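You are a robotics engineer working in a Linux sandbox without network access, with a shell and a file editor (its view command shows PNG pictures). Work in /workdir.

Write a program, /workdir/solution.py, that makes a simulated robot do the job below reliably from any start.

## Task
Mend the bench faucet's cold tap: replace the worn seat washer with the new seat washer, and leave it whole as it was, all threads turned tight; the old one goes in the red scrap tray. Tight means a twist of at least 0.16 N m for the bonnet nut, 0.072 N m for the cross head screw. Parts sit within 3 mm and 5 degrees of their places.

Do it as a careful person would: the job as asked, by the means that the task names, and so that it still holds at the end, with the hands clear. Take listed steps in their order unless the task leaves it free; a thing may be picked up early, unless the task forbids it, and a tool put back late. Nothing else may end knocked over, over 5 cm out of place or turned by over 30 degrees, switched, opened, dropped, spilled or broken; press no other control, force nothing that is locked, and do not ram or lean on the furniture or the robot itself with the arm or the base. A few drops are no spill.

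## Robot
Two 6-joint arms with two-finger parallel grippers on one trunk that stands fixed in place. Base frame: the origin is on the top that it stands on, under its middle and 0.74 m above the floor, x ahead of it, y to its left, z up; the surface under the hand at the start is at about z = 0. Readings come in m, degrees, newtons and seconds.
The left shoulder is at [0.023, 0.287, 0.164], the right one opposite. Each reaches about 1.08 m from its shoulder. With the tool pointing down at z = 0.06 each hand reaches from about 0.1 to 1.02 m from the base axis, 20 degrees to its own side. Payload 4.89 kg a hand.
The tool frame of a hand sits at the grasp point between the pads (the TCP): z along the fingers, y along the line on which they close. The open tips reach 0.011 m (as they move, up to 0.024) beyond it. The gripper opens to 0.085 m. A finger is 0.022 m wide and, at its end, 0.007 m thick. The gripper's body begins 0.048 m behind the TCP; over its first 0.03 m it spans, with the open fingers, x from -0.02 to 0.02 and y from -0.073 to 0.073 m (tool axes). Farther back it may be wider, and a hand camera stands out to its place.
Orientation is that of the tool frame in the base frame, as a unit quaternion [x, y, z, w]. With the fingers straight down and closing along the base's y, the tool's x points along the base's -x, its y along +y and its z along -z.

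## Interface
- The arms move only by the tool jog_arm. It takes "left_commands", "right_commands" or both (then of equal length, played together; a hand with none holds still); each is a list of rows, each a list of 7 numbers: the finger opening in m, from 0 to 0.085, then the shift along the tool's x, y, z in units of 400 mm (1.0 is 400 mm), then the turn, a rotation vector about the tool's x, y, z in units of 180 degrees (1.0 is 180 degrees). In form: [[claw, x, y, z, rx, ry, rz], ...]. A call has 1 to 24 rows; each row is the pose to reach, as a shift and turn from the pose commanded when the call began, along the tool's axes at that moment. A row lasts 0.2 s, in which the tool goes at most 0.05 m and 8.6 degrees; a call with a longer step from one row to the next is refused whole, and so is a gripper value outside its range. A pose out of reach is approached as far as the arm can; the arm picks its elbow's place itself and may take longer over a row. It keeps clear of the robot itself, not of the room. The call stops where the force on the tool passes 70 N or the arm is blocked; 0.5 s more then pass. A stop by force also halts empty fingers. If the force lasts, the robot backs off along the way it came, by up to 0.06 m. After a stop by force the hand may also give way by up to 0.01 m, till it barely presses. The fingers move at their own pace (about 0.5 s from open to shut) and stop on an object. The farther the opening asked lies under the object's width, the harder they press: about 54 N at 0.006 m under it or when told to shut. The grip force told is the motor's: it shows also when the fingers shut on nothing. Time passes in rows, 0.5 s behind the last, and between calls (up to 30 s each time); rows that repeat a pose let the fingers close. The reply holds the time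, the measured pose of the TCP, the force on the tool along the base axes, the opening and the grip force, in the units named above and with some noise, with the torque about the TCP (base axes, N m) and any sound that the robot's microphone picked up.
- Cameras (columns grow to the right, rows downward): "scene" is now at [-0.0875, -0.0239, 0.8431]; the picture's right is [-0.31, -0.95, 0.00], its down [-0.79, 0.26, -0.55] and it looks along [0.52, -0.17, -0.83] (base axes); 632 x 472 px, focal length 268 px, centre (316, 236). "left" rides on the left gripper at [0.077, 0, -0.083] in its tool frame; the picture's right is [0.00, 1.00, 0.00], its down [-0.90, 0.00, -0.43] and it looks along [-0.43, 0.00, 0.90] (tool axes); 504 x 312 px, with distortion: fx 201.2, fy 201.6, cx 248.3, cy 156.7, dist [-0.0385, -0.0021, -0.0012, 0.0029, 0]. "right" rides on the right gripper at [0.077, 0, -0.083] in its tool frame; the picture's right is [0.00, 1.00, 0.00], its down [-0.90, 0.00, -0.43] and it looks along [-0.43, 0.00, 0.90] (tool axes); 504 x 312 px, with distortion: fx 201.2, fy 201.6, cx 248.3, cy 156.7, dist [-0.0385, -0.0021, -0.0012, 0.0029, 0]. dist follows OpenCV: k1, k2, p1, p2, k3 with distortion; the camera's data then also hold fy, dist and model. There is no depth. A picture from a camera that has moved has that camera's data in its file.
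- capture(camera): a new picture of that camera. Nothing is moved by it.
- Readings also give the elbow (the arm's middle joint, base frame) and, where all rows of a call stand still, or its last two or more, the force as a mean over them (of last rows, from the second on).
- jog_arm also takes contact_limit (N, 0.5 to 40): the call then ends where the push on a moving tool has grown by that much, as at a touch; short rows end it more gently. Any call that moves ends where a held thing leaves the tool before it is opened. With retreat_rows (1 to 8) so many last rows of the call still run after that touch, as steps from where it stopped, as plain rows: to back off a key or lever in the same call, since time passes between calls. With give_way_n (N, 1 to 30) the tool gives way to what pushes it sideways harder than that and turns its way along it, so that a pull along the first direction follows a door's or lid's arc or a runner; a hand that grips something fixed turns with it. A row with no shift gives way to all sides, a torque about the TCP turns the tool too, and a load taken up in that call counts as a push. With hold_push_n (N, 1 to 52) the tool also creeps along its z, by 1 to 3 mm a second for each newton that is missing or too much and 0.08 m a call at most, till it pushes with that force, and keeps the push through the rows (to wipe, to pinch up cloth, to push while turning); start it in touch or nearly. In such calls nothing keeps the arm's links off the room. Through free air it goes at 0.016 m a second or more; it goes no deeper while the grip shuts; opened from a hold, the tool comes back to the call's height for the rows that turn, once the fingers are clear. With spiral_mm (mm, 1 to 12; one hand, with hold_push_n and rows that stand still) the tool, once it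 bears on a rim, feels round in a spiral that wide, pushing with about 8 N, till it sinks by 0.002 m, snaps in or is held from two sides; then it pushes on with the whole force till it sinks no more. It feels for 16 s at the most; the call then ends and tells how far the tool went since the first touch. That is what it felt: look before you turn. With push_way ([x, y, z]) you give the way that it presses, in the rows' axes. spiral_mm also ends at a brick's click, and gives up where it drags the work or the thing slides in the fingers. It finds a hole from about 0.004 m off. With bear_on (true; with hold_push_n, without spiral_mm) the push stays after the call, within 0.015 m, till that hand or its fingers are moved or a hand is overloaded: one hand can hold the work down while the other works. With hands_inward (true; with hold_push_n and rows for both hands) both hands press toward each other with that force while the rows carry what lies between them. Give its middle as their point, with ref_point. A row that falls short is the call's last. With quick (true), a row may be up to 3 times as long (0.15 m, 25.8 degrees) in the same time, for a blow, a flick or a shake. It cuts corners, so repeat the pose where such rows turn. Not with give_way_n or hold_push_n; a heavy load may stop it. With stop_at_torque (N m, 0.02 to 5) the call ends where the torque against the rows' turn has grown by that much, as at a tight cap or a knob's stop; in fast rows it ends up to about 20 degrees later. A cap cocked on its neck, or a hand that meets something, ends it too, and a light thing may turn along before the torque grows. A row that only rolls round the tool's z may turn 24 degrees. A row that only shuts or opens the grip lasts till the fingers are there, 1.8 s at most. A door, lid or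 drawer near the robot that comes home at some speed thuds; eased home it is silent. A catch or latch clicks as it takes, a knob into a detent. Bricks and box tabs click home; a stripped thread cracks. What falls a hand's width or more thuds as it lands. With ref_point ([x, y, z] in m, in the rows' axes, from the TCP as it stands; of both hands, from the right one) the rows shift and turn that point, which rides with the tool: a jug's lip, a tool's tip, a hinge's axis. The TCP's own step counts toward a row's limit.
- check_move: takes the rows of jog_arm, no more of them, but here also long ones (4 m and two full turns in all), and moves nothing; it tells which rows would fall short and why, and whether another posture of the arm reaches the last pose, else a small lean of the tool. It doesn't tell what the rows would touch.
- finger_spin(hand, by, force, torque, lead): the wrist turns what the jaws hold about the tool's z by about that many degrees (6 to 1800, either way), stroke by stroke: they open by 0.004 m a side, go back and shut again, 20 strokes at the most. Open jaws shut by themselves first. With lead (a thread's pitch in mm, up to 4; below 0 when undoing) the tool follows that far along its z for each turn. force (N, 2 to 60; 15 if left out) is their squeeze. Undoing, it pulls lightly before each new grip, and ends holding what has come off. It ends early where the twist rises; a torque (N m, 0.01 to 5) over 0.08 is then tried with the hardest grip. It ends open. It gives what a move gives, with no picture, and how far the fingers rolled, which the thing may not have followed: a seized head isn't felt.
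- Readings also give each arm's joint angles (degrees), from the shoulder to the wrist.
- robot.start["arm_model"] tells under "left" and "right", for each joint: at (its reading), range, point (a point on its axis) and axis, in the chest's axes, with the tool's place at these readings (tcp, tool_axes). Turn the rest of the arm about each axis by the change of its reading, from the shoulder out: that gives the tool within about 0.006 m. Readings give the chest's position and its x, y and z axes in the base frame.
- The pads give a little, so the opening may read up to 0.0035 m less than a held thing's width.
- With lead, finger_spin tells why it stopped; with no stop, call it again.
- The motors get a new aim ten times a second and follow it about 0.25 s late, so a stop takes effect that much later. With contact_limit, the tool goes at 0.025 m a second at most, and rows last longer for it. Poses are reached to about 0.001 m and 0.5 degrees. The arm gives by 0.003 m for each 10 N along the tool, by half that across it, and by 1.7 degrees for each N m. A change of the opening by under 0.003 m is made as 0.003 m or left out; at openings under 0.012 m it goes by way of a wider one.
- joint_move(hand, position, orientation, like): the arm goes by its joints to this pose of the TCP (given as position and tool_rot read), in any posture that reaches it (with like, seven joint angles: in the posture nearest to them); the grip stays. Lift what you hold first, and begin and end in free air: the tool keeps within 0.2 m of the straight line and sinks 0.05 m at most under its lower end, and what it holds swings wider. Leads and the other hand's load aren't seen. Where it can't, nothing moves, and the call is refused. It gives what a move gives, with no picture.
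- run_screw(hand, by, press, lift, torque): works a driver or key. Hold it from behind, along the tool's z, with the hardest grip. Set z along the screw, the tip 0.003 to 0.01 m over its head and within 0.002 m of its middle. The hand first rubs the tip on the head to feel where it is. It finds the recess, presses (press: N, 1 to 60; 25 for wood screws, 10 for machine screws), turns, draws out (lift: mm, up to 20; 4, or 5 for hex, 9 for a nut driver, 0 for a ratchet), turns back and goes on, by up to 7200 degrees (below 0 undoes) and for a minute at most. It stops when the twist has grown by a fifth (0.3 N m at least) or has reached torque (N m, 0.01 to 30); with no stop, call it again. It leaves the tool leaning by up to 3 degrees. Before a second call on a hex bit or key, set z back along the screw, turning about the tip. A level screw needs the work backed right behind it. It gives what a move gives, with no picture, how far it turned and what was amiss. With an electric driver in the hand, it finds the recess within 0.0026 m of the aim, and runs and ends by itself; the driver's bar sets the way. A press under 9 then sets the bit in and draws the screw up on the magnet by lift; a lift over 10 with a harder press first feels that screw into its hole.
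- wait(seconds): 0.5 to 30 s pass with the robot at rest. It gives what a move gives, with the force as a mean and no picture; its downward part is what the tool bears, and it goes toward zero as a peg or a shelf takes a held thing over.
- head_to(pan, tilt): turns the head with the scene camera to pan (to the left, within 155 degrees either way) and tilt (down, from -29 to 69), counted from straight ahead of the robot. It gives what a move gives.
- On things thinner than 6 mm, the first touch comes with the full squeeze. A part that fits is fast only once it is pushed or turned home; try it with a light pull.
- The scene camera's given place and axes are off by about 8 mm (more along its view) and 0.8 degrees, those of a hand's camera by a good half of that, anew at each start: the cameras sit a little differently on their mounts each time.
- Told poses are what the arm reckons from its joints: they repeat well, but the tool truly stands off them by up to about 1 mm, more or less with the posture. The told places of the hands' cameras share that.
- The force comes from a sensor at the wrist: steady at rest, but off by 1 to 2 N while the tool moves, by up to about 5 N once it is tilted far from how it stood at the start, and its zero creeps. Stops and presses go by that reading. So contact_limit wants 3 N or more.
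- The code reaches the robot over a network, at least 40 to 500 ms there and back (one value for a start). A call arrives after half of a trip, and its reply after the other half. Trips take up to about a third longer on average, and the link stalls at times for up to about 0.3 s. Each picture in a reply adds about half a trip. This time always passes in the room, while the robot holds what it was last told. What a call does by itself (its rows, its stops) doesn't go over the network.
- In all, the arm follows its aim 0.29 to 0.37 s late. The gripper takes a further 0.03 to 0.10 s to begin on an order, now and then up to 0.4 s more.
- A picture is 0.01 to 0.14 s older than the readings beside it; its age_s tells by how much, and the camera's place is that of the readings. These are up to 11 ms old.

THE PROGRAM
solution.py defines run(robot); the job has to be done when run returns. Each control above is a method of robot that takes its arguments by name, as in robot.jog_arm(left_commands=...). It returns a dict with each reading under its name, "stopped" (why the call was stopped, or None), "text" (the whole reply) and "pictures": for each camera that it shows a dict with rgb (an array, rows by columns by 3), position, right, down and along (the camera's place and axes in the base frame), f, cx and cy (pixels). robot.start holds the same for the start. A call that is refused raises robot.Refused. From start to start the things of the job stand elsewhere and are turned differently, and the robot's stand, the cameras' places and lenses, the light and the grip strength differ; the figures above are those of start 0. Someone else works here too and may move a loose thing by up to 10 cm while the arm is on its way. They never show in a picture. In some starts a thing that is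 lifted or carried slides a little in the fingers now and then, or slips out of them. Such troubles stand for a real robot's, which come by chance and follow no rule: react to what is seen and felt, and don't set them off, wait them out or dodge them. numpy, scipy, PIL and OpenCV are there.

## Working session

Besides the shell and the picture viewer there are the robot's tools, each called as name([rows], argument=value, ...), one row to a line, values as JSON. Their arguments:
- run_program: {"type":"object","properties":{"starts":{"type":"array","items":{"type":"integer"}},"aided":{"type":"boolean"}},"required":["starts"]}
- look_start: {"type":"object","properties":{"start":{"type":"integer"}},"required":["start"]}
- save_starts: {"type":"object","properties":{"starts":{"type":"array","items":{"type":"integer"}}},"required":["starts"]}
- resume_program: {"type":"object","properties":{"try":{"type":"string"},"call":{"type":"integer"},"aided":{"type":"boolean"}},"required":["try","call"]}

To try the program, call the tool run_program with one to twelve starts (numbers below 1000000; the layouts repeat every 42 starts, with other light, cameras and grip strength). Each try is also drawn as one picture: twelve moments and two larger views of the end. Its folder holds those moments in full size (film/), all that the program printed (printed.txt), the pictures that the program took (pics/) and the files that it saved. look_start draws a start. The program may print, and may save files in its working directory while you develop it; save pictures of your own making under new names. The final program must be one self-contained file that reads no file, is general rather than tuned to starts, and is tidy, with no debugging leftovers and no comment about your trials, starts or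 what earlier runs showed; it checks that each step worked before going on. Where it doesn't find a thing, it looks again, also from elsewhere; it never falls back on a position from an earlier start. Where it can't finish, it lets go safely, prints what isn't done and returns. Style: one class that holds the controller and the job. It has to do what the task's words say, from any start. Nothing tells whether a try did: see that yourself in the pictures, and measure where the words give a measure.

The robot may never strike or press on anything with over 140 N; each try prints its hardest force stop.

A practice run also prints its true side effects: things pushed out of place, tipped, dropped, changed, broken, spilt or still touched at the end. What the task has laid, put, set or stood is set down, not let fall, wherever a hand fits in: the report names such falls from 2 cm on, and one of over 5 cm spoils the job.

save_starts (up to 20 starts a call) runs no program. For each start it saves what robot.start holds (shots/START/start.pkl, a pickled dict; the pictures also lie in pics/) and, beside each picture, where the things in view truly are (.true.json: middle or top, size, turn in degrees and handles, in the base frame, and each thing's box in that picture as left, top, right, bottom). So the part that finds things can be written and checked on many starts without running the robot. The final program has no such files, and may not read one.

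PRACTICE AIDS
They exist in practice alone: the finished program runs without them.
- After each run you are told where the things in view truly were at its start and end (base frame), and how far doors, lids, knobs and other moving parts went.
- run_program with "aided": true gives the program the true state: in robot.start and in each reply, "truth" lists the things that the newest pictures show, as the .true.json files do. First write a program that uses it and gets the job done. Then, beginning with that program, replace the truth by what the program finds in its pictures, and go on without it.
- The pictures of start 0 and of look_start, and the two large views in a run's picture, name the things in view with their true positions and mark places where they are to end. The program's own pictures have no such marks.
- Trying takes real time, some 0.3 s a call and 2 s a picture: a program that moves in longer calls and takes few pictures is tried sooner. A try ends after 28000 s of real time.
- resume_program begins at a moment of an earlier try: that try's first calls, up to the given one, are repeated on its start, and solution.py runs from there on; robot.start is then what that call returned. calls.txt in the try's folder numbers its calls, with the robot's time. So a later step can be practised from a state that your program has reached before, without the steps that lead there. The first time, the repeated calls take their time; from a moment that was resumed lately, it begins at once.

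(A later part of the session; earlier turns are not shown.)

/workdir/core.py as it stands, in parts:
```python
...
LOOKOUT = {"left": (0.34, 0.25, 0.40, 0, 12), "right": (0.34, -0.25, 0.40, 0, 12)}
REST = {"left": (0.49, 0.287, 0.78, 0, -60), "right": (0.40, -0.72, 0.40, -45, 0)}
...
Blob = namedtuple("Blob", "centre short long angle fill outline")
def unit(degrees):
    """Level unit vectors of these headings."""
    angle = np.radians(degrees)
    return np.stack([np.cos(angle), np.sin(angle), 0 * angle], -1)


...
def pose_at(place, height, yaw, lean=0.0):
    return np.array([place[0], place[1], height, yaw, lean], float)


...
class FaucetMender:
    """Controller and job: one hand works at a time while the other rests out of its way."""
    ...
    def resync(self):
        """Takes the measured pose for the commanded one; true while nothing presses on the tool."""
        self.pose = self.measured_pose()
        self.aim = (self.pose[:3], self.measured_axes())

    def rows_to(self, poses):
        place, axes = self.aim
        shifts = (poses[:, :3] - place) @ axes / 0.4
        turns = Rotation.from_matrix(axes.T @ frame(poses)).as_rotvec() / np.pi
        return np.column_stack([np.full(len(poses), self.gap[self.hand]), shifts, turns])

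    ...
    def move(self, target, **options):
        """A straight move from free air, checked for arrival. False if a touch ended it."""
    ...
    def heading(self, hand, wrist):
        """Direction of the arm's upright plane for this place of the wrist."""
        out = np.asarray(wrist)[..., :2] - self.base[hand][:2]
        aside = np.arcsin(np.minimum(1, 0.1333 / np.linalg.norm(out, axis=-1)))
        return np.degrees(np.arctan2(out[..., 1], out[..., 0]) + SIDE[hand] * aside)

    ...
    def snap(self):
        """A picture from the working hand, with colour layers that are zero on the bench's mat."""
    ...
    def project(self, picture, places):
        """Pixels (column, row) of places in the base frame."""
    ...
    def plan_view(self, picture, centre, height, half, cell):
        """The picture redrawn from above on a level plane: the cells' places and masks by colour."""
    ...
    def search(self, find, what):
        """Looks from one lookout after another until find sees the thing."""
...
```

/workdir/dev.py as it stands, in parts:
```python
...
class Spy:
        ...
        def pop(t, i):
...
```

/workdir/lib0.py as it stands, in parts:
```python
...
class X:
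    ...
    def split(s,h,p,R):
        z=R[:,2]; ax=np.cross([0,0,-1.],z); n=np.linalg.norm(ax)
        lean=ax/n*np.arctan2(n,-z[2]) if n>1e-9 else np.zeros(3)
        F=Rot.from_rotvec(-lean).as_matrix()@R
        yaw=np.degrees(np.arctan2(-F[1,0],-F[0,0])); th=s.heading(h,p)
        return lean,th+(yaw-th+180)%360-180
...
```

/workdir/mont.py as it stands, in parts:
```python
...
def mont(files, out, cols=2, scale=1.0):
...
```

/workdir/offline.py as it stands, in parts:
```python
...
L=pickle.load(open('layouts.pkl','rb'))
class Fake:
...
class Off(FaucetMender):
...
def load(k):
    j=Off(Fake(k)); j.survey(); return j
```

```bash
cd /workdir && cut -c1-170 runs/028_start30/x_log.txt | sed -n 20,135p;  cut -c1-170 runs/028_start0/x_log.txt | sed -n 22,40p
```

```text
 20 capture snap<calibrate_camera<use<survey
== call 20 t 28 done: survey the bench worker right tap-true [-0.7  0. ]
 21   31.4 r   167.2    48.4  208.4  160.0 -14.8 F  -0.8  -1.2  -0.3 Tz -0.06 g 85.0  0N move<travel<grip_washer<take_washer<lay_washer_ready  
 22   33.0 r   167.0    49.4   96.5  160.1 -14.9 F  -1.4  -0.1  -0.4 Tz -0.01 g 85.0  0N move<travel<grip_washer<take_washer<lay_washer_ready  
 23 capture snap<grip_washer<take_washer<lay_washer_ready
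 24   35.6 r   167.0    49.4   96.6  160.1 -14.9 F  -1.0  -0.2  -0.2 Tz -0.01 g 29.3  0N set_fingers<open_for<grip_washer<take_washer<lay_washer_read  
 25   36.8 r   160.3    57.3   62.7  159.8 -15.3 F  -0.6   0.1   0.4 Tz  0.02 g 29.3  0N move<settle<grip_washer<take_washer<lay_washer_ready  
 26   37.9 r   161.8    58.4   62.7  160.2 -14.9 F  -0.8   0.3  -0.2 Tz  0.00 g 29.3  0N move<settle<grip_washer<take_washer<lay_washer_ready  
 27   39.1 r   160.3    57.6   63.8  160.2 -14.9 F  -0.4   0.2  -0.5 Tz -0.01 g 29.3  0N move<settle<grip_washer<take_washer<lay_washer_ready  
 28   41.4 r   160.1    57.7   37.6  160.1 -14.9 F  -0.4   0.5   0.1 Tz  0.03 g 29.3  0N feel<grip_washer<take_washer<lay_washer_ready  
 29   43.2 r   160.1    57.7   37.5  159.7 -14.9 F  -0.2  -0.3   0.4 Tz  0.00 g 12.1 20N set_fingers<close_on<grip_washer<take_washer<lay_washer_read  
 30   44.9 r   160.5    57.1   67.9  159.6 -14.8 F  -1.1   0.4  -1.0 Tz -0.02 g 12.1 19N move<shift_washer<take_washer<lay_washer_ready  
   ~held 30 new seat washer [-1.4 -1.2 24.1] tilt 2 
 31   47.1 r   161.6    56.8  213.6  159.7 -14.9 F  -0.7  -0.3  -0.4 Tz -0.04 g 12.1 19N move<travel<set_down<shift_washer<take_washer<lay_washer_rea  
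 32   50.6 r   421.6  -381.6  211.3  129.9 -15.1 F  -1.1   0.9  -0.5 Tz -0.01 g 12.1 20N move<travel<set_down<shift_washer<take_washer<lay_washer_rea  
 33   52.4 r   420.8  -381.0   54.7  129.9 -15.0 F  -0.5  -0.4  -0.7 Tz -0.03 g 12.1 20N move<travel<set_down<shift_washer<take_washer<lay_washer_rea  
 34   54.8 r   421.7  -381.4   28.2  129.3 -15.2 F  -0.3   0.3   0.4 Tz -0.02 g 12.1 19N feel<set_down<shift_washer<take_washer<lay_washer_ready  STOP
 35   56.9 r   421.7  -381.4   28.2  129.3 -15.2 F  -0.8   0.0  -0.5 Tz -0.02 g 28.9  0N set_fingers<open_for<set_down<shift_washer<take_washer<lay_w  
 36   58.7 r   421.6  -381.0   78.5  129.3 -15.2 F  -0.4  -0.1  -1.1 Tz -0.04 g 28.9  0N move<set_down<shift_washer<take_washer<lay_washer_ready  
 37   61.4 r   422.3  -380.8  209.3  129.2 -15.2 F  -0.5   0.0  -1.3 Tz -0.05 g 85.0  0N move<travel<grip_washer<take_washer<lay_washer_ready  
 38   62.9 r   420.3  -380.0  209.9  140.0  -0.1 F  -0.6  -0.8   0.3 Tz -0.01 g 85.0  0N move<travel<grip_washer<take_washer<lay_washer_ready  
 39   64.7 r   420.0  -379.8   86.8  140.0   0.1 F  -1.2  -0.2   0.8 Tz  0.02 g 85.0  0N move<travel<grip_washer<take_washer<lay_washer_ready  
 40 capture snap<grip_washer<take_washer<lay_washer_ready
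 41   66.7 r   420.2  -379.8  209.6  140.0   0.3 F  -0.6   0.0   0.3 Tz -0.01 g 85.0  0N move<travel<search<grip_washer<take_washer<lay_washer_ready  
 42   71.2 r   340.6  -251.0  400.6    0.2  12.3 F  -0.3  -0.3   0.2 Tz -0.02 g 85.0  0N move<travel<search<grip_washer<take_washer<lay_washer_ready  
 43 capture snap<search<grip_washer<take_washer<lay_washer_ready
 44   76.8 r   418.9  -374.0  209.2   89.8  -0.3 F  -0.3  -0.3   1.3 Tz  0.01 g 85.0  0N move<travel<grip_washer<take_washer<lay_washer_ready  
 45   78.5 r   420.2  -375.4   87.1   89.8   0.2 F   0.0  -0.8   0.8 Tz  0.01 g 85.0  0N move<travel<grip_washer<take_washer<lay_washer_ready  
 46 capture snap<grip_washer<take_washer<lay_washer_ready
 47   81.6 r   420.1  -375.4   87.1   89.8   0.2 F  -0.3  -0.4   0.6 Tz  0.00 g 29.3  0N set_fingers<open_for<grip_washer<take_washer<lay_washer_read  
 48   82.7 r   417.7  -375.5   51.5   90.3  -0.4 F  -0.8  -0.3   0.3 Tz  0.01 g 29.3  0N move<settle<grip_washer<take_washer<lay_washer_ready  
 49   83.9 r   418.0  -375.6   52.1   89.8   0.2 F  -0.8  -0.6   0.7 Tz  0.01 g 29.3  0N move<settle<grip_washer<take_washer<lay_washer_ready  
 50   86.2 r   418.1  -375.4   26.7   89.8   0.2 F  -0.6  -1.0   0.6 Tz  0.01 g 29.3  0N feel<grip_washer<take_washer<lay_washer_ready  
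 51   88.2 r   418.1  -375.4   26.7   89.8   0.2 F  -0.6  -0.8   0.9 Tz  0.01 g 11.7 19N set_fingers<close_on<grip_washer<take_washer<lay_washer_read  
 52   89.9 r   417.7  -375.4   56.9   89.8   0.2 F  -0.2  -0.7  -0.3 Tz -0.01 g 11.7 20N move<shift_washer<take_washer<lay_washer_ready  
   ~held 52 new seat washer [-0.5 -1.3 20.9] tilt 0 
 53   91.4 r   420.4  -380.3   52.7   89.8   0.2 F  -0.6  -0.4   0.6 Tz  0.00 g 11.7 20N move<travel<set_down<shift_washer<take_washer<lay_washer_rea  
 54   93.8 r   419.9  -379.8   26.1   89.8   0.2 F  -0.3  -1.0   1.6 Tz  0.00 g 12.1 20N feel<set_down<shift_washer<take_washer<lay_washer_ready  STOP
 55   95.6 r   419.9  -379.8   26.1   89.8   0.2 F  -0.1  -0.7   0.7 Tz  0.01 g 29.3  0N set_fingers<open_for<set_down<shift_washer<take_washer<lay_w  
 56   97.3 r   419.8  -380.0   75.8   89.8   0.2 F   0.0  -1.0   0.1 Tz -0.02 g 29.3  0N move<set_down<shift_washer<take_washer<lay_washer_ready  
 57   99.5 r   420.1  -380.3   87.6   89.8   0.2 F  -0.7  -0.3   0.0 Tz -0.01 g 85.0  0N move<travel<grip_washer<take_washer<lay_washer_ready  
 58 capture snap<grip_washer<take_washer<lay_washer_ready
 59  102.6 r   420.1  -380.3   87.4   89.8   0.2 F  -0.8  -0.2  -0.2 Tz -0.02 g 28.9  0N set_fingers<open_for<grip_washer<take_washer<lay_washer_read  
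 60  103.8 r   420.7  -379.1   51.8   90.2  -0.2 F  -0.7  -0.4   0.8 Tz  0.02 g 28.9  0N move<settle<grip_washer<take_washer<lay_washer_ready  
 61  104.9 r   421.4  -380.3   52.2   90.2  -0.2 F  -0.5  -0.6   0.9 Tz  0.01 g 28.9  0N move<settle<grip_washer<take_washer<lay_washer_ready  
 62  106.1 r   421.0  -379.3   52.1   89.7   0.2 F  -0.5  -1.0   0.5 Tz  0.01 g 28.9  0N move<settle<grip_washer<take_washer<lay_washer_ready  
 63  108.4 r   420.9  -380.1   26.7   90.2  -0.2 F  -0.1  -0.6   1.1 Tz  0.01 g 28.9  0N feel<grip_washer<take_washer<lay_washer_ready  
 64  110.2 r   421.0  -380.0   26.5   90.2  -0.2 F   0.0  -0.3   0.9 Tz  0.02 g 12.1 20N set_fingers<close_on<grip_washer<take_washer<lay_washer_read  
 65  111.9 r   421.0  -380.0   26.5   90.2  -0.2 F  -0.3  -0.5   0.7 Tz  0.02 g 29.3  0N set_fingers<open_for<take_washer<lay_washer_ready  
 66  113.9 r   421.0  -380.1   26.4    0.2   0.0 F   0.0  -0.7   0.7 Tz  0.01 g 29.3  0N roll<turn_to<take_washer<lay_washer_ready  
 67  115.0 r   420.9  -380.2   28.4    0.2  -0.2 F  -0.1   0.1   0.4 Tz  0.00 g 29.3  0N move<settle<take_washer<lay_washer_ready  
 68  116.8 r   420.9  -380.4   29.4    0.2  -0.2 F  -0.2  -0.5  -0.1 Tz -0.02 g 12.1 20N set_fingers<close_on<take_washer<lay_washer_ready  
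 69  118.5 r   420.9  -380.4   29.3    0.2  -0.2 F  -0.6  -0.4  -0.5 Tz -0.01 g 29.3  0N set_fingers<open_for<take_washer<lay_washer_ready  
 70  120.5 r   420.9  -380.3   29.2   90.2  -0.5 F  -0.7  -0.5   0.2 Tz -0.01 g 29.3  0N roll<turn_to<take_washer<lay_washer_ready  
 71  121.6 r   421.3  -379.3   28.1   90.2   0.2 F  -0.3  -1.3   0.4 Tz  0.00 g 29.3  0N move<settle<take_washer<lay_washer_ready  
 72  122.8 r   420.7  -380.2   29.1   90.2   0.2 F  -0.8  -0.6   0.4 Tz  0.00 g 29.3  0N move<settle<take_washer<lay_washer_ready  
 73  123.9 r   421.1  -380.2   27.9   90.2  -0.0 F  -0.3  -0.6   0.5 Tz -0.01 g 29.3  0N move<settle<take_washer<lay_washer_ready  
 74  125.6 r   421.1  -380.2   27.9   90.2  -0.0 F  -0.9  -0.6   0.7 Tz -0.01 g 11.7 19N set_fingers<close_on<take_washer<lay_washer_ready  
 75  127.4 r   421.1  -380.2   27.9   90.2  -0.0 F  -0.8  -0.6   0.9 Tz  0.00 g 29.3  0N set_fingers<open_for<lay_washer_ready  
 76  129.1 r   421.1  -380.2   78.8   90.2   0.2 F  -0.5  -1.1   0.2 Tz -0.02 g 29.3  0N move<lay_washer_ready  
== call 76 t 129 done: lay the new washer ready 
 77  130.9 r   421.2  -380.4  209.7   90.2   0.2 F  -0.3  -0.3   0.2 Tz -0.02 g 29.3  0N move<travel<hover_over_tap<grip_at_tap<find_axis  
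 78  132.8 r   338.0  -241.8  209.7  119.4  -0.0 F  -0.4  -0.7   0.4 Tz -0.02 g 29.3  0N move<travel<hover_over_tap<grip_at_tap<find_axis  
 79  134.6 r   338.1  -241.8  209.7  119.4  -0.1 F  -0.6  -1.0   0.4 Tz -0.01 g 55.4  0N set_fingers<open_for<grip_at_tap<find_axis  
 80  135.8 r   338.2  -242.8  182.6  119.3  -0.1 F  -0.3  -0.5   0.8 Tz  0.00 g 55.4  0N move<settle<grip_at_tap<find_axis  
 81  136.9 r   338.6  -241.2  182.3  118.9  -0.0 F  -0.8  -0.9   0.7 Tz -0.01 g 55.4  0N move<settle<grip_at_tap<find_axis  
 82  138.0 r   338.1  -242.3  182.2  119.3   0.3 F  -0.8  -1.0   0.2 Tz  0.00 g 55.4  0N move<settle<grip_at_tap<find_axis  
 83  141.6 r   338.3  -241.9  131.3  119.3  -0.1 F  -0.5  -0.6   1.0 Tz  0.01 g 55.4  0N feel<grip_at_tap<find_axis  
 84  142.7 r   338.2  -241.8  131.1  119.3  -0.2 F  -0.2   0.0   1.6 Tz  0.01 g 55.4  0N move<settle<grip_at_tap<find_axis  
 85  144.7 r   337.9  -242.1  131.2  119.3  -0.2 F  -1.4  -0.8   1.7 Tz  0.00 g 39.8 42N set_fingers<close_on<grip_at_tap<find_axis  
 86  146.4 r   338.2  -241.2  131.2  119.3  -0.2 F  -0.3  -0.3   0.8 Tz  0.00 g 55.0  0N set_fingers<open_for<find_axis  
 87  148.0 r   338.0  -243.0  191.2  119.3  -0.1 F  -0.2   0.0  -0.6 Tz -0.02 g 55.0  0N move<find_axis  
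 88  149.8 r   338.0  -243.0  191.1   59.1  -0.3 F  -0.4   0.2  -0.5 Tz -0.02 g 55.0  0N roll<turn_to<travel<hover_over_tap<grip_at_tap<find_axis  
 89  150.9 r   338.1  -241.8  209.4   59.1  -0.3 F  -0.3  -0.4   0.1 Tz -0.02 g 55.0  0N move<travel<hover_over_tap<grip_at_tap<find_axis  
 90  152.5 r   338.1  -241.8  209.4   59.1  -0.3 F  -0.5  -1.0  -0.1 Tz -0.02 g 55.0  0N set_fingers<open_for<grip_at_tap<find_axis  
 91  153.6 r   337.9  -242.6  182.0   59.7   0.3 F  -0.3  -0.6   0.6 Tz  0.01 g 55.0  0N move<settle<grip_at_tap<find_axis  
 92  154.8 r   338.0  -242.3  183.2   59.1   0.3 F  -0.6  -0.5   0.7 Tz  0.00 g 55.0  0N move<settle<grip_at_tap<find_axis  
 93  155.9 r   338.1  -242.0  182.0   59.1  -0.3 F  -0.3  -0.7   1.1 Tz  0.00 g 55.0  0N move<settle<grip_at_tap<find_axis  
 94  159.4 r   338.2  -241.7  130.7   59.1  -0.3 F  -0.5   0.1   0.7 Tz  0.01 g 55.0  0N feel<grip_at_tap<find_axis  
 95  160.6 r   337.7  -242.6  131.5   59.7   0.3 F  -0.4  -0.2   0.8 Tz  0.00 g 55.0  0N move<settle<grip_at_tap<find_axis  
 96  161.7 r   337.7  -242.6  131.4   59.1   0.2 F  -0.5  -0.5   0.7 Tz  0.00 g 55.0  0N move<settle<grip_at_tap<find_axis  
 97  162.9 r   338.1  -241.4  130.4   59.1  -0.3 F  -0.2  -0.3   0.7 Tz  0.00 g 55.0  0N move<settle<grip_at_tap<find_axis  
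 98  164.6 r   337.9  -241.3  130.6   59.2  -0.5 F  -0.5  -0.2   0.7 Tz  0.00 g 39.8 42N set_fingers<close_on<grip_at_tap<find_axis  
 99  166.4 r   337.9  -241.3  130.5   59.2  -0.5 F  -0.7  -0.3   0.2 Tz  0.00 g 55.0  0N set_fingers<open_for<find_axis  
100  168.1 r   338.3  -242.0  191.5   59.2   0.1 F  -0.4  -0.3  -0.6 Tz -0.01 g 55.0  0N move<find_axis  
== call 100 t 168 done: find the cold tap's axis worker right tap-true [-0.3  0.2]
101  169.7 r   338.4  -242.0  191.3   89.4   0.2 F  -0.4  -0.2  -0.5 Tz -0.01 g 55.0  0N roll<turn_to<travel<hover_over_tap<grip_at_tap<take_off  
102  171.0 r   337.4  -241.5  209.3   89.4   0.2 F  -0.5  -0.2   0.0 Tz  0.00 g 55.0  0N move<travel<hover_over_tap<grip_at_tap<take_off  
103  172.8 r   337.5  -241.5  209.3   89.4   0.2 F  -0.1  -0.6   0.1 Tz -0.02 g 36.7  0N set_fingers<open_for<grip_at_tap<take_off  
104  173.9 r   338.0  -242.6  182.2   89.4   0.2 F   0.1  -0.5   0.1 Tz  0.01 g 36.7  0N move<settle<grip_at_tap<take_off  
105  175.1 r   337.4  -241.3  182.9   89.4   0.2 F   0.1  -0.6  -0.1 Tz  0.01 g 36.7  0N move<settle<grip_at_tap<take_off  
106  176.2 r   338.2  -241.7  182.8   88.9  -0.2 F  -0.2  -0.4   0.1 Tz  0.00 g 36.7  0N move<settle<grip_at_tap<take_off  
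107  178.2 r   337.4  -241.8  165.3   89.4  -0.3 F   0.4   0.0   0.2 Tz  0.01 g 36.7  0N feel<grip_at_tap<take_off  
108  179.3 r   337.5  -241.8  166.4   89.4   0.2 F  -0.1  -0.2   0.0 Tz  0.01 g 36.7  0N move<settle<grip_at_tap<take_off  
109  180.5 r   337.5  -241.8  166.5   89.4   0.2 F  -0.1  -0.2   0.1 Tz -0.01 g 36.7  0N move<settle<grip_at_tap<take_off  
110  181.6 r   338.1  -242.3  165.4   89.4   0.2 F  -0.1   0.1   0.3 Tz -0.01 g 36.7  0N move<settle<grip_at_tap<take_off  
111  183.3 r   337.9  -242.3  165.6   89.4  -0.3 F  -0.1  -0.2   0.2 Tz -0.01 g 21.8 25N set_fingers<close_on<grip_at_tap<take_off  
112  184.7 r   338.1  -242.4  167.6   89.4  -0.3 F  -0.2  -0.4  -0.5 Tz -0.01 g 21.8 25N pull_free<take_off  
   ~held 112 blue button cap [-0.3 -0.8 21.6] tilt 0 
113  186.8 r   337.5  -241.4  189.2   89.0   0.0 F  -0.5  -0.4  -0.7 Tz -0.02 g 21.8 25N feel<pull_free<take_off  
114  188.6 r   337.7  -241.4  214.3   89.0   0.0 F  -0.4  -0.2  -0.8 Tz -0.02 g 21.8 25N move<travel<set_down<park<take_off  
115  190.7 r   139.4  -190.1  213.5   89.0   0.2 F   0.3  -0.4  -0.1 Tz  0.00 g 21.5 25N move<travel<set_down<park<take_off  
116  192.4 r   140.1  -190.0   54.3   89.5   0.1 F   0.1  -0.2   0.1 Tz  0.02 g 21.5 25N move<travel<set_down<park<take_off  
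117  194.6 r   140.6  -189.9   33.4   89.5   0.1 F  -0.1  -0.1   0.0 Tz  0.02 g 21.5 25N feel<set_down<park<take_off  
   !! 117 right hand out of reach, approached as far as the arm can: row 7 (row 7: the arm would meet the robot's body; short by 0.006 m and 0.0 degrees)
118  196.8 r   140.4  -190.0   44.2   89.5   0.1 F  -0.5  -0.3  -0.5 Tz -0.02 g 21.5 25N pull_free<let_go_safely  
119  201.3 r   139.9  -190.1  118.8   89.5   0.1 F  -0.2  -0.1  -0.6 Tz  0.00 g 21.5 25N feel<pull_free<let_go_safely  
120  205.8 r   140.0  -189.9  189.0   89.0   0.2 F  -0.5  -0.1  -1.3 Tz -0.02 g 21.5 25N feel<pull_free<let_go_safely  
121  208.1 r   139.9  -189.1   54.6   89.5  -0.1 F  -0.4  -0.5  -0.1 Tz  0.02 g 21.5 25N move<travel<set_down<park<let_go_safely  
122  210.1 r   140.4  -190.4   34.3   89.0  -0.1 F  -0.2  -0.2   0.3 Tz  0.00 g 21.5 25N feel<set_down<park<let_go_safely  
   !! 122 right hand out of reach, approached as far as the arm can: row 6 (row 6: the arm would meet the robot's body; short by 0.004 m and 0.0 degrees)
 22   28.5 l   285.2     4.8  230.3   97.5   0.2 F   0.9   0.1   0.1 Tz  0.00 g 85.2  0N move<travel<calibrate_camera<use<survey  
 23 capture snap<calibrate_camera<use<survey
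== call 23 t 28 done: survey the bench worker left tap-true [ 0.1 -0.2]
 24   32.5 l   237.4   120.6  218.7   -4.0  -0.1 F   0.6  -0.7   0.2 Tz  0.00 g 85.2  0N move<travel<grip_washer<take_washer<lay_washer_ready  
 25   35.6 l   196.8   218.3  209.2  -89.9  -0.2 F   0.9  -0.2   0.7 Tz  0.00 g 85.2  0N move<travel<grip_washer<take_washer<lay_washer_ready  
 26   37.3 l   195.3   218.7   87.6  -89.9   0.3 F   0.6   0.2   0.7 Tz  0.01 g 85.2  0N move<travel<grip_washer<take_washer<lay_washer_ready  
 27 capture snap<grip_washer<take_washer<lay_washer_ready
 28   39.9 l   195.3   218.7   87.6  -89.9   0.4 F   0.7   0.2   0.7 Tz  0.01 g 29.7  0N set_fingers<open_for<grip_washer<take_washer<lay_washer_read  
 29   41.0 l   197.6   225.1   60.9  -90.4  -0.1 F   2.1  -0.6   1.0 Tz  0.01 g 29.7  0N move<settle<grip_washer<take_washer<lay_washer_ready  
 30   43.1 l   197.9   224.8   39.4  -89.8  -0.1 F   0.9   0.0   1.7 Tz  0.02 g 29.7  0N feel<grip_washer<take_washer<lay_washer_ready  
   !! 30 left hand out of reach, approached as far as the arm can: row 7 (row 7: the arm would meet the robot's body; short by 0.004 m and 0.0 degrees)
 31   44.8 l   197.9   224.8   39.3  -89.8  -0.1 F   1.2   0.0   1.8 Tz  0.02 g  6.9  0N set_fingers<close_on<grip_washer<take_washer<lay_washer_read  
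 32   46.5 l   197.9   224.8   39.3  -89.8  -0.1 F   1.1  -0.1   1.8 Tz  0.01 g 28.8  0N set_fingers<open_for<grip_washer<take_washer<lay_washer_read  
 33   47.6 l   197.9   226.1   65.7  -89.8  -0.1 F   0.8  -0.9  -0.2 Tz -0.01 g 28.8  0N move<grip_washer<take_washer<lay_washer_ready  
 34   50.0 l   197.6   224.7   96.2  -90.3  -0.1 F   1.1  -0.3   0.2 Tz -0.02 g 85.2  0N move<travel<grip_washer<take_washer<lay_washer_ready  
 35 capture snap<grip_washer<take_washer<lay_washer_ready
 36   52.6 l   197.6   224.7   96.2  -90.3  -0.1 F   1.0  -0.3   0.2 Tz -0.02 g 29.1  0N set_fingers<open_for<grip_washer<take_washer<lay_washer_read  
 37   53.7 l   197.9   225.8   60.8  -89.9   0.4 F   1.2  -0.4   0.8 Tz  0.02 g 29.1  0N move<settle<grip_washer<take_washer<lay_washer_ready  
 38   54.8 l   197.6   224.9   60.9  -89.8  -0.2 F   0.9  -0.3   0.7 Tz  0.01 g 29.1  0N move<settle<grip_washer<take_washer<lay_washer_ready  
```

```bash
cd /workdir && ls runs/028_start4/pics | head -40; python - <<E
import pickle
s=pickle.load(open('runs/028_start0/x_ck23.pkl','rb'))
print(s['base'], s['washer'][:5])
E
cat mont.py
```

```text
000_left.json
000_left.png
000_right.json
000_right.png
000_scene.json
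000_scene.png
003_right.json
003_right.png
004_left.json
004_left.png
011_left.json
011_left.png
014_left.json
014_left.png
017_left.json
017_left.png
020_left.json
020_left.png
024_left.json
024_left.png
027_left.json
027_left.png
031_left.json
031_left.png
053_left.json
053_left.png
066_left.json
066_left.png
078_left.json
078_left.png
083_left.json
083_left.png
087_left.json
087_left.png
091_left.json
091_left.png
107_left.json
107_left.png
123_left.json
123_left.png
{'left': array([0.0601, 0.4202, 0.164 ]), 'right': array([ 0.0601, -0.4198,  0.164 ])} (array([0.19606392, 0.22469752, 0.006     ]), 0.013000000000000001, 0.014, 180.0, 0.9038461538461539)
import sys, cv2, numpy as np
def mont(files, out, cols=2, scale=1.0):
    ims=[cv2.imread(f) if isinstance(f,str) else f for f in files]
    ims=[cv2.resize(i,None,fx=scale,fy=scale,interpolation=cv2.INTER_CUBIC if scale>1 else cv2.INTER_AREA) if scale!=1 else i for i in ims]
    h=max(i.shape[0] for i in ims); w=max(i.shape[1] for i in ims)
    rows=(len(ims)+cols-1)//cols
    M=np.zeros((rows*h,cols*w,3),np.uint8)
    for k,i in enumerate(ims):
        r,c=divmod(k,cols); M[r*h:r*h+i.shape[0],c*w:c*w+i.shape[1]]=i
    cv2.imwrite(out,M)
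if __name__=='__main__':
    mont(sys.argv[4:],sys.argv[1],int(sys.argv[2]),float(sys.argv[3]))
```

```bash
cd /workdir && ls runs/028_start2/pics | grep png | tr '\n' ' '; python - <<E
from mont import mont
import glob
a=sorted(glob.glob('runs/028_start2/pics/*right.png'))
mont(['runs/028_start4/pics/053_left.png','runs/028_start4/pics/078_left.png','runs/028_start4/pics/083_left.png',a[9]],'v/a.png',2,1.5)
E
```

```text
000_left.png 000_right.png 000_scene.png 004_right.png 005_left.png 011_right.png 015_right.png 017_right.png 021_right.png 024_right.png 028_right.png 032_right.png 044_right.png 057_right.png 069_right.png 082_right.png 094_right.png 106_right.png 118_right.png 130_right.png 142_right.png 153_right.png 164_right.png 
```

View /workdir/v/a.png

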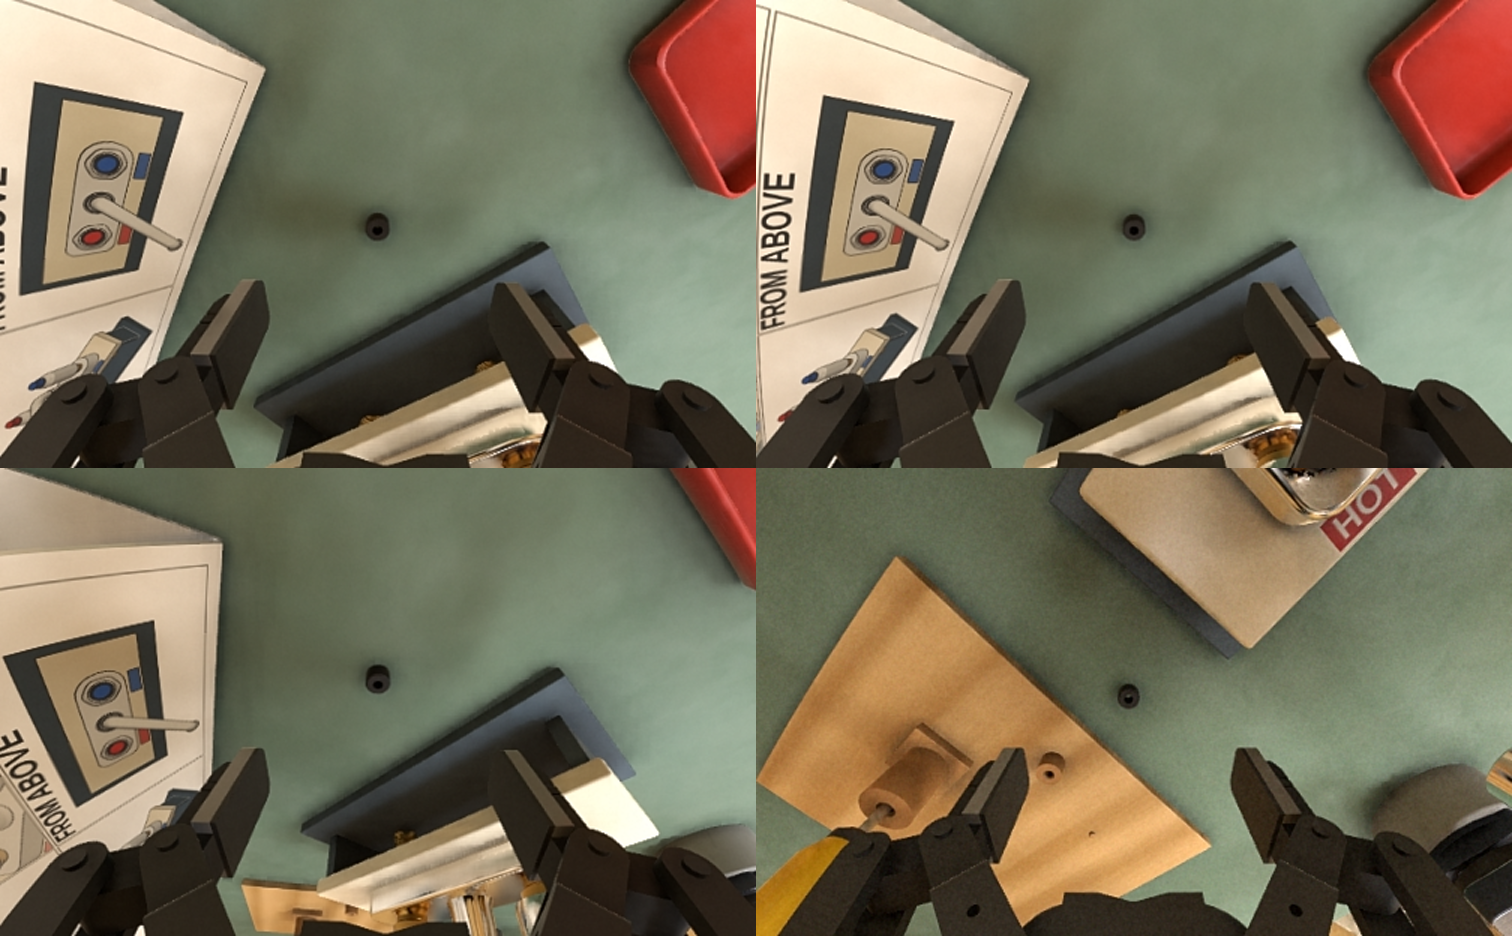

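```bash
cd /workdir && cat offline.py; cat runs/028_start4/pics/053_left.json | head -50 | tr -d '\n '; echo; sed -n 1,12p runs/028_start4/calls.txt | cut -c1-200
```

```text
import pickle,numpy as np,importlib,time
import core
from core import *
L=pickle.load(open('layouts.pkl','rb'))
class Fake:
    Refused=ValueError
    def __init__(s,k):
        s.start=pickle.load(open('shots/%d/start.pkl'%k,'rb')); s.k=k
        s.p={h:pickle.load(open(L[k]['dir']+'/x_over%s.pkl'%h[0].upper(),'rb')) for h in SIDE}
    def capture(s,camera): return s.p[camera]
class Off(FaucetMender):
    def move(s,t,**k): s.pose=t
    def search(s,find,what): raise RuntimeError('search '+what)
    def use(s,h): s.hand=h
    def measured_pose(s,hand=None): return np.array(LOOKOUT[hand or s.hand],float)
def load(k):
    j=Off(Fake(k)); j.survey(); return j
{"position":[0.4685,-0.1559,0.1693],"right":[-0.8663,-0.4995,-0.0003],"down":[-0.4511,0.7819,0.4304],"along":[-0.2147,0.373,-0.9026],"f":201.2,"cx":248.3,"cy":156.7,"fy":201.6,"dist":[-0.0385,-0.0021,-0.0012,0.0029,0],"model":"radial","age_s":0.045}
1 1.9 s jog_arm
2 3.5 s jog_arm
3 3.6 s capture
4 3.8 s capture
5 6.0 s jog_arm
6 9.2 s jog_arm
7 10.3 s jog_arm
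8 12.8 s jog_arm
9 12.9 s capture
10 15.6 s jog_arm
11 16.7 s jog_arm
12 16.8 s capture
```

```bash
cd /workdir && cat > replay.py <<'E'
import pickle,json,glob,re,numpy as np,cv2
import core
from core import *
np.set_printoptions(suppress=True,precision=4,linewidth=160)
class Still:
    Refused=ValueError
    def __init__(s): s.start=pickle.load(open('shots/0/start.pkl','rb'))
    def capture(s,camera): return {'pictures':{camera:s.next}}
def job(ck):
    j=FaucetMender(Still()); saved=pickle.load(open(ck,'rb')); saved.pop('n'); j.true=saved.pop('true')
    parts={p.name:p for p in vars(core).values() if isinstance(p,Part)}
    for k in ("parked","fitted_yaw"): saved[k]={parts[n]:v for n,v in saved[k].items()}
    for k in ("washer","tray"): saved[k]=saved[k] and Blob(*saved[k])
    saved['held']=parts.get(saved['held']); saved.pop('todo'); j.__dict__.update(saved); return j
def pic(j,f):
    d=json.load(open(f[:-4]+'.json')); d={k:(np.array(v) if isinstance(v,list) else v) for k,v in d.items()}
    d['rgb']=cv2.imread(f)[...,::-1].copy(); j.hand=re.search('(left|right)',f.split('/')[-1]).group(1); j.robot.next=d
    return j.snap()
def show(view,keys=('wood','mat')):
    l=np.clip(np.exp(view['light'])*110,0,255).astype(np.uint8); im=np.dstack([l,l,l])
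    for k,c in zip(keys,(2,1,0)): im[view[k],c]=255
    return im
E
python - <<E
from replay import *
from mont import mont
j=job('runs/028_start4/x_ck23.pkl')
ims=[]
p=pic(j,'runs/028_start4/pics/053_left.png'); v=j.plan_view(p,(0.43,-0.09),0.01,0.13,0.0005); ims.append(show(v))
c=v['light'].shape[0]//2
px=j.project(p,np.array([0.43,-0.09,0.008])).astype(int); print(p['layers'][px[1],px[0]-12:px[0]+13:3].round(2))
j=job('runs/028_start2/x_ck23.pkl')
p=pic(j,'runs/028_start2/pics/044_right.png'); v=j.plan_view(p,(0.272,0.08),0.01,0.13,0.0005); ims.append(show(v))
mont(ims,'v/a.png',2,1)
E
```

```text
[[ 0.06 -0.14 -0.76]
 [ 0.1  -0.12 -0.93]
 [ 0.24 -0.04 -1.3 ]
 [ 0.24  0.03 -1.38]
 [ 0.24 -0.11 -1.86]
 [ 0.23 -0.03 -1.62]
 [ 0.22  0.01 -1.31]
 [ 0.02  0.01 -0.61]
 [-0.01 -0.01 -0.51]]
```

View /workdir/v/a.png

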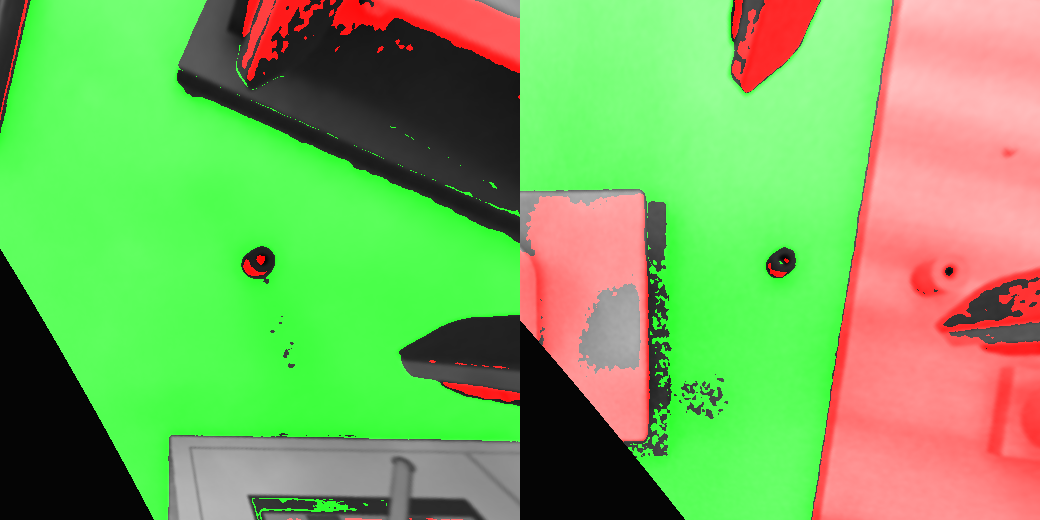

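```bash
cd /workdir && python - <<E
from offline import *
np.set_printoptions(suppress=True,precision=2,linewidth=160)
print(L[0].keys())
print({k:v for k,v in L[0].items() if k!='dir'})
E
```

```text
dict_keys(['bench faucet', 'fluted cold handle', 'blue button cap', 'scrap', 'faucet leaflet', 'short cross screwdriver', 'red scrap tray', 'faucet parts board', 'new seat washer', 'dir'])
{'bench faucet': {'name': 'bench faucet', 'centre': [0.255, 0.044, 0.077], 'size': [0.25, 0.188, 0.155], 'yaw': -82.0, 'tilt': 0, 'foot_top_z': [0.0, 0.155]}, 'fluted cold handle': {'name': 'fluted cold handle', 'centre': [0.291, -0.002, 0.116], 'size': [0.04, 0.04, 0.048], 'yaw': -82.0, 'tilt': 0, 'foot_top_z': [0.092, 0.14]}, 'blue button cap': {'name': 'blue button cap', 'centre': [0.291, -0.002, 0.144], 'size': [0.022, 0.022, 0.014], 'yaw': -82.0, 'tilt': 0, 'foot_top_z': [0.137, 0.15]}, 'scrap': {'name': 'scrap', 'top': [0.316, -0.243, 0.004], 'size': [0.134, 0.094], 'yaw': -65.0}, 'faucet leaflet': {'name': 'faucet leaflet', 'centre': [0.616, -0.011, 0.133], 'size': [0.42, 0.193, 0.265], 'yaw': -86.0, 'tilt': 0, 'foot_top_z': [0.0, 0.265]}, 'short cross screwdriver': {'name': 'short cross screwdriver', 'centre': [0.389, 0.34, 0.086], 'size': [0.03, 0.027, 0.137], 'yaw': -87.0, 'tilt': 1, 'foot_top_z': [0.017, 0.154]}, 'red scrap tray': {'name': 'red scrap tray', 'centre': [0.316, -0.243, 0.011], 'size': [0.14, 0.1, 0.022], 'yaw': -65.0, 'tilt': 0, 'foot_top_z': [0.0, 0.022]}, 'faucet parts board': {'name': 'faucet parts board', 'centre': [0.327, 0.357, 0.03], 'size': [0.24, 0.3, 0.059], 'yaw': -87.0, 'tilt': 0, 'foot_top_z': [0.0, 0.059]}, 'new seat washer': {'name': 'new seat washer', 'centre': [0.196, 0.218, 0.007], 'size': [0.014, 0.014, 0.011], 'yaw': 3.0, 'tilt': 90, 'foot_top_z':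 [-0.001, 0.015]}}
```

```bash
cd /workdir && python - <<E
from offline import *
np.set_printoptions(suppress=True,precision=2,linewidth=160)
for k in range(42):
    j=Off(Fake(k)); j.hand='left'; p=j.snap()
    b=L[k].get('faucet parts board')
    if b is None: continue
    c=np.array(b['centre']); 
    pts=np.array([[c[0],c[1],0.009]+a*unit(b['yaw'])+d*unit(b['yaw']+90) for a in np.linspace(-.07,.07,9) for d in np.linspace(-.1,.1,9)])
    px=j.project(p,pts).astype(int); ok=(px[:,0]>0)&(px[:,0]<504)&(px[:,1]>0)&(px[:,1]<200)
    v=p['layers'][px[ok,1],px[ok,0]]
    f=p['layers'][215:260,165:172].reshape(-1,3)
    print(k,'red',np.percentile(v[:,0],[15,50,85]),'blue',np.percentile(v[:,1],[15,50,85]),'r-b',np.percentile(v[:,0]-v[:,1],[15,50,85]),'light',np.percentile(v[:,2],[15,50,85]),'finger',np.median(f,0))
E
```

```text
0 red [0.35 0.39 0.43] blue [-0.34 -0.28 -0.21] r-b [0.56 0.68 0.77] light [-0.03  0.11  0.25] finger [ 0.28 -0.19 -1.1 ]
1 red [0.32 0.35 0.4 ] blue [-0.31 -0.21 -0.14] r-b [0.46 0.56 0.69] light [0.07 0.26 0.41] finger [ 0.3  -0.25 -1.1 ]
2 red [0.32 0.35 0.38] blue [-0.26 -0.2  -0.13] r-b [0.46 0.55 0.65] light [0.18 0.31 0.44] finger [ 0.27 -0.16 -0.79]
3 red [0.32 0.34 0.37] blue [-0.2  -0.15 -0.12] r-b [0.45 0.49 0.55] light [0.17 0.35 0.46] finger [ 0.35 -0.32 -1.12]
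4 red [0.34 0.37 0.41] blue [-0.34 -0.25 -0.19] r-b [0.54 0.62 0.75] light [-0.06  0.11  0.21] finger [ 0.27 -0.15 -1.  ]
5 red [0.38 0.4  0.45] blue [-0.38 -0.31 -0.28] r-b [0.67 0.72 0.83] light [-0.17  0.05  0.14] finger [ 0.28 -0.21 -1.26]
6 red [0.37 0.38 0.42] blue [-0.36 -0.3  -0.27] r-b [0.63 0.69 0.78] light [0.   0.18 0.24] finger [ 0.28 -0.16 -0.91]
7 red [0.32 0.35 0.37] blue [-0.22 -0.15 -0.11] r-b [0.42 0.5  0.59] light [0.08 0.31 0.42] finger [ 0.28 -0.23 -1.08]
8 red [0.32 0.35 0.39] blue [-0.31 -0.21 -0.15] r-b [0.47 0.56 0.71] light [-0.08  0.2   0.3 ] finger [0.17 0.09 0.49]
9 red [0.33 0.34 0.37] blue [-0.23 -0.17 -0.13] r-b [0.45 0.51 0.61] light [0.09 0.29 0.37] finger [ 0.32 -0.28 -1.07]
10 red [0.38 0.41 0.45] blue [-0.37 -0.31 -0.27] r-b [0.65 0.74 0.82] light [-0.04  0.1   0.22] finger [ 0.28 -0.11 -0.89]
11 red [0.31 0.34 0.37] blue [-0.2  -0.14 -0.11] r-b [0.42 0.48 0.56] light [0.13 0.35 0.47] finger [ 0.32 -0.28 -0.5 ]
12 red [0.36 0.38 0.42] blue [-0.35 -0.28 -0.22] r-b [0.58 0.66 0.78] light [-0.08  0.08  0.17] finger [0.17 0.08 0.51]
13 red [0.33 0.36 0.4 ] blue [-0.29 -0.21 -0.14] r-b [0.47 0.56 0.67] light [0.11 0.3  0.41] finger [ 0.31 -0.27 -1.06]
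14 red [0.33 0.36 0.41] blue [-0.29 -0.22 -0.14] r-b [0.48 0.58 0.7 ] light [0.05 0.26 0.38] finger [0.19 0.06 0.29]
15 red [0.35 0.37 0.4 ] blue [-0.29 -0.22 -0.16] r-b [0.51 0.59 0.69] light [0.09 0.26 0.38] finger [ 0.31 -0.26 -1.22]
16 red [0.33 0.35 0.4 ] blue [-0.26 -0.2  -0.14] r-b [0.47 0.55 0.67] light [0.14 0.37 0.46] finger [ 0.31 -0.29 -1.08]
17 red [0.35 0.37 0.42] blue [-0.35 -0.27 -0.19] r-b [0.53 0.65 0.77] light [-0.11  0.13  0.22] finger [0.22 0.04 0.18]
18 red [0.32 0.34 0.38] blue [-0.25 -0.17 -0.14] r-b [0.46 0.51 0.63] light [0.18 0.35 0.44] finger [ 0.33 -0.28 -1.04]
19 red [0.37 0.39 0.43] blue [-0.35 -0.31 -0.27] r-b [0.64 0.72 0.8 ] light [-0.03  0.08  0.2 ] finger [ 0.24 -0.01 -0.38]
20 red [0.33 0.35 0.39] blue [-0.31 -0.2  -0.16] r-b [0.5  0.54 0.72] light [0.13 0.33 0.4 ] finger [ 0.32 -0.25 -0.42]
22 red [0.29 0.33 0.37] blue [-0.25 -0.16 -0.11] r-b [0.4  0.49 0.62] light [0.05 0.32 0.41] finger [ 0.3  -0.27 -1.17]
23 red [0.37 0.4  0.44] blue [-0.36 -0.31 -0.26] r-b [0.64 0.71 0.8 ] light [-0.02  0.08  0.19] finger [ 0.25  0.03 -0.15]
24 red [0.32 0.34 0.38] blue [-0.27 -0.17 -0.12] r-b [0.44 0.52 0.66] light [0.08 0.32 0.4 ] finger [ 0.32 -0.27 -1.13]
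25 red [0.37 0.39 0.44] blue [-0.35 -0.3  -0.26] r-b [0.64 0.71 0.79] light [-0.    0.13  0.22] finger [ 0.29 -0.19 -1.08]
26 red [0.17 0.28 0.36] blue [-0.23 -0.16 -0.12] r-b [0.28 0.44 0.59] light [0.07 0.25 0.35] finger [ 0.3  -0.26 -1.13]
27 red [0.3  0.34 0.37] blue [-0.22 -0.15 -0.11] r-b [0.41 0.49 0.59] light [0.14 0.35 0.46] finger [ 0.21  0.02 -0.81]
28 red [0.33 0.35 0.38] blue [-0.21 -0.16 -0.12] r-b [0.45 0.51 0.59] light [0.14 0.35 0.45] finger [ 0.25 -0.09 -0.97]
29 red [0.35 0.39 0.43] blue [-0.34 -0.28 -0.21] r-b [0.56 0.68 0.77] light [-0.02  0.1   0.26] finger [ 0.31 -0.29 -1.14]
30 red [0.29 0.32 0.35] blue [-0.2  -0.13 -0.11] r-b [0.4  0.45 0.54] light [0.22 0.36 0.43] finger [ 0.36 -0.31 -0.65]
31 red [0.37 0.41 0.44] blue [-0.34 -0.29 -0.24] r-b [0.61 0.7  0.78] light [0.04 0.18 0.31] finger [0.19 0.09 0.69]
33 red [0.38 0.4  0.43] blue [-0.37 -0.31 -0.26] r-b [0.63 0.72 0.81] light [-0.08  0.09  0.24] finger [ 0.27 -0.14 -0.94]
34 red [0.33 0.36 0.4 ] blue [-0.34 -0.27 -0.18] r-b [0.51 0.63 0.75] light [0.04 0.18 0.32] finger [0.21 0.04 0.19]
35 red [0.37 0.39 0.41] blue [-0.35 -0.31 -0.26] r-b [0.63 0.7  0.76] light [-0.04  0.12  0.2 ] finger [0.16 0.09 0.47]
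36 red [0.37 0.39 0.42] blue [-0.36 -0.32 -0.25] r-b [0.62 0.72 0.78] light [-0.04  0.09  0.23] finger [ 0.26 -0.12 -0.85]
37 red [0.32 0.35 0.39] blue [-0.25 -0.18 -0.12] r-b [0.45 0.52 0.65] light [0.11 0.31 0.42] finger [0.21 0.03 0.19]
38 red [0.33 0.35 0.39] blue [-0.28 -0.2  -0.13] r-b [0.47 0.56 0.69] light [0.15 0.32 0.44] finger [ 0.33 -0.28 -1.1 ]
39 red [0.36 0.38 0.41] blue [-0.34 -0.29 -0.24] r-b [0.6  0.68 0.76] light [-0.15  0.09  0.19] finger [0.15 0.14 0.64]
40 red [0.33 0.36 0.4 ] blue [-0.34 -0.29 -0.2 ] r-b [0.54 0.65 0.75] light [-0.02  0.1   0.21] finger [0.09 0.16 0.58]
41 red [0.33 0.36 0.4 ] blue [-0.28 -0.21 -0.14] r-b [0.48 0.58 0.68] light [0.08 0.3  0.4 ] finger [ 0.31 -0.24 -1.07]
```

```bash
cd /workdir && cat > probe_reach.py <<'E'

def run(robot):
    import pickle, re
    j = FaucetMender(robot)
    out = []
    j.hand = "right"; j.move(np.array(LOOKOUT["right"], float)); j.move(np.array(REST["right"], float))
    j.hand = hand = "left"; j.move(np.array(LOOKOUT["left"], float)); j.resync()
    first = True
    for direction in (-55, 0):
      for z in ((0.027, 0.12, 0.22) if direction == -55 else (0.027,)):
        for lean in ((0, 15, -15, -25, 25, 45, 55) if z < 0.1 else (0,)):
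            for turn in range(-150, 151, 30):
                rs = np.arange(0.36, 0.13, -0.01)
                places = j.base[hand] * [1, 1, 0] + rs[:, None] * unit(direction)
                yaw = j.heading(hand, places[12]) + turn
                poses = np.array([pose_at(p, z, yaw, lean) for p in places])
                poses = np.vstack([(j.pose + poses[0]) / 2, poses])
                r = robot.check_move(left_commands=j.rows_to(poses).tolist())
                if first or turn == 0 and lean == 0: print({k: v for k, v in r.items()}); first = False
                out.append((poses, r["text"]))
    pickle.dump(out, open("x_reach.pkl", "wb"))
E
cat core.py probe_reach.py > solution.py
```

```text
(no output)
```

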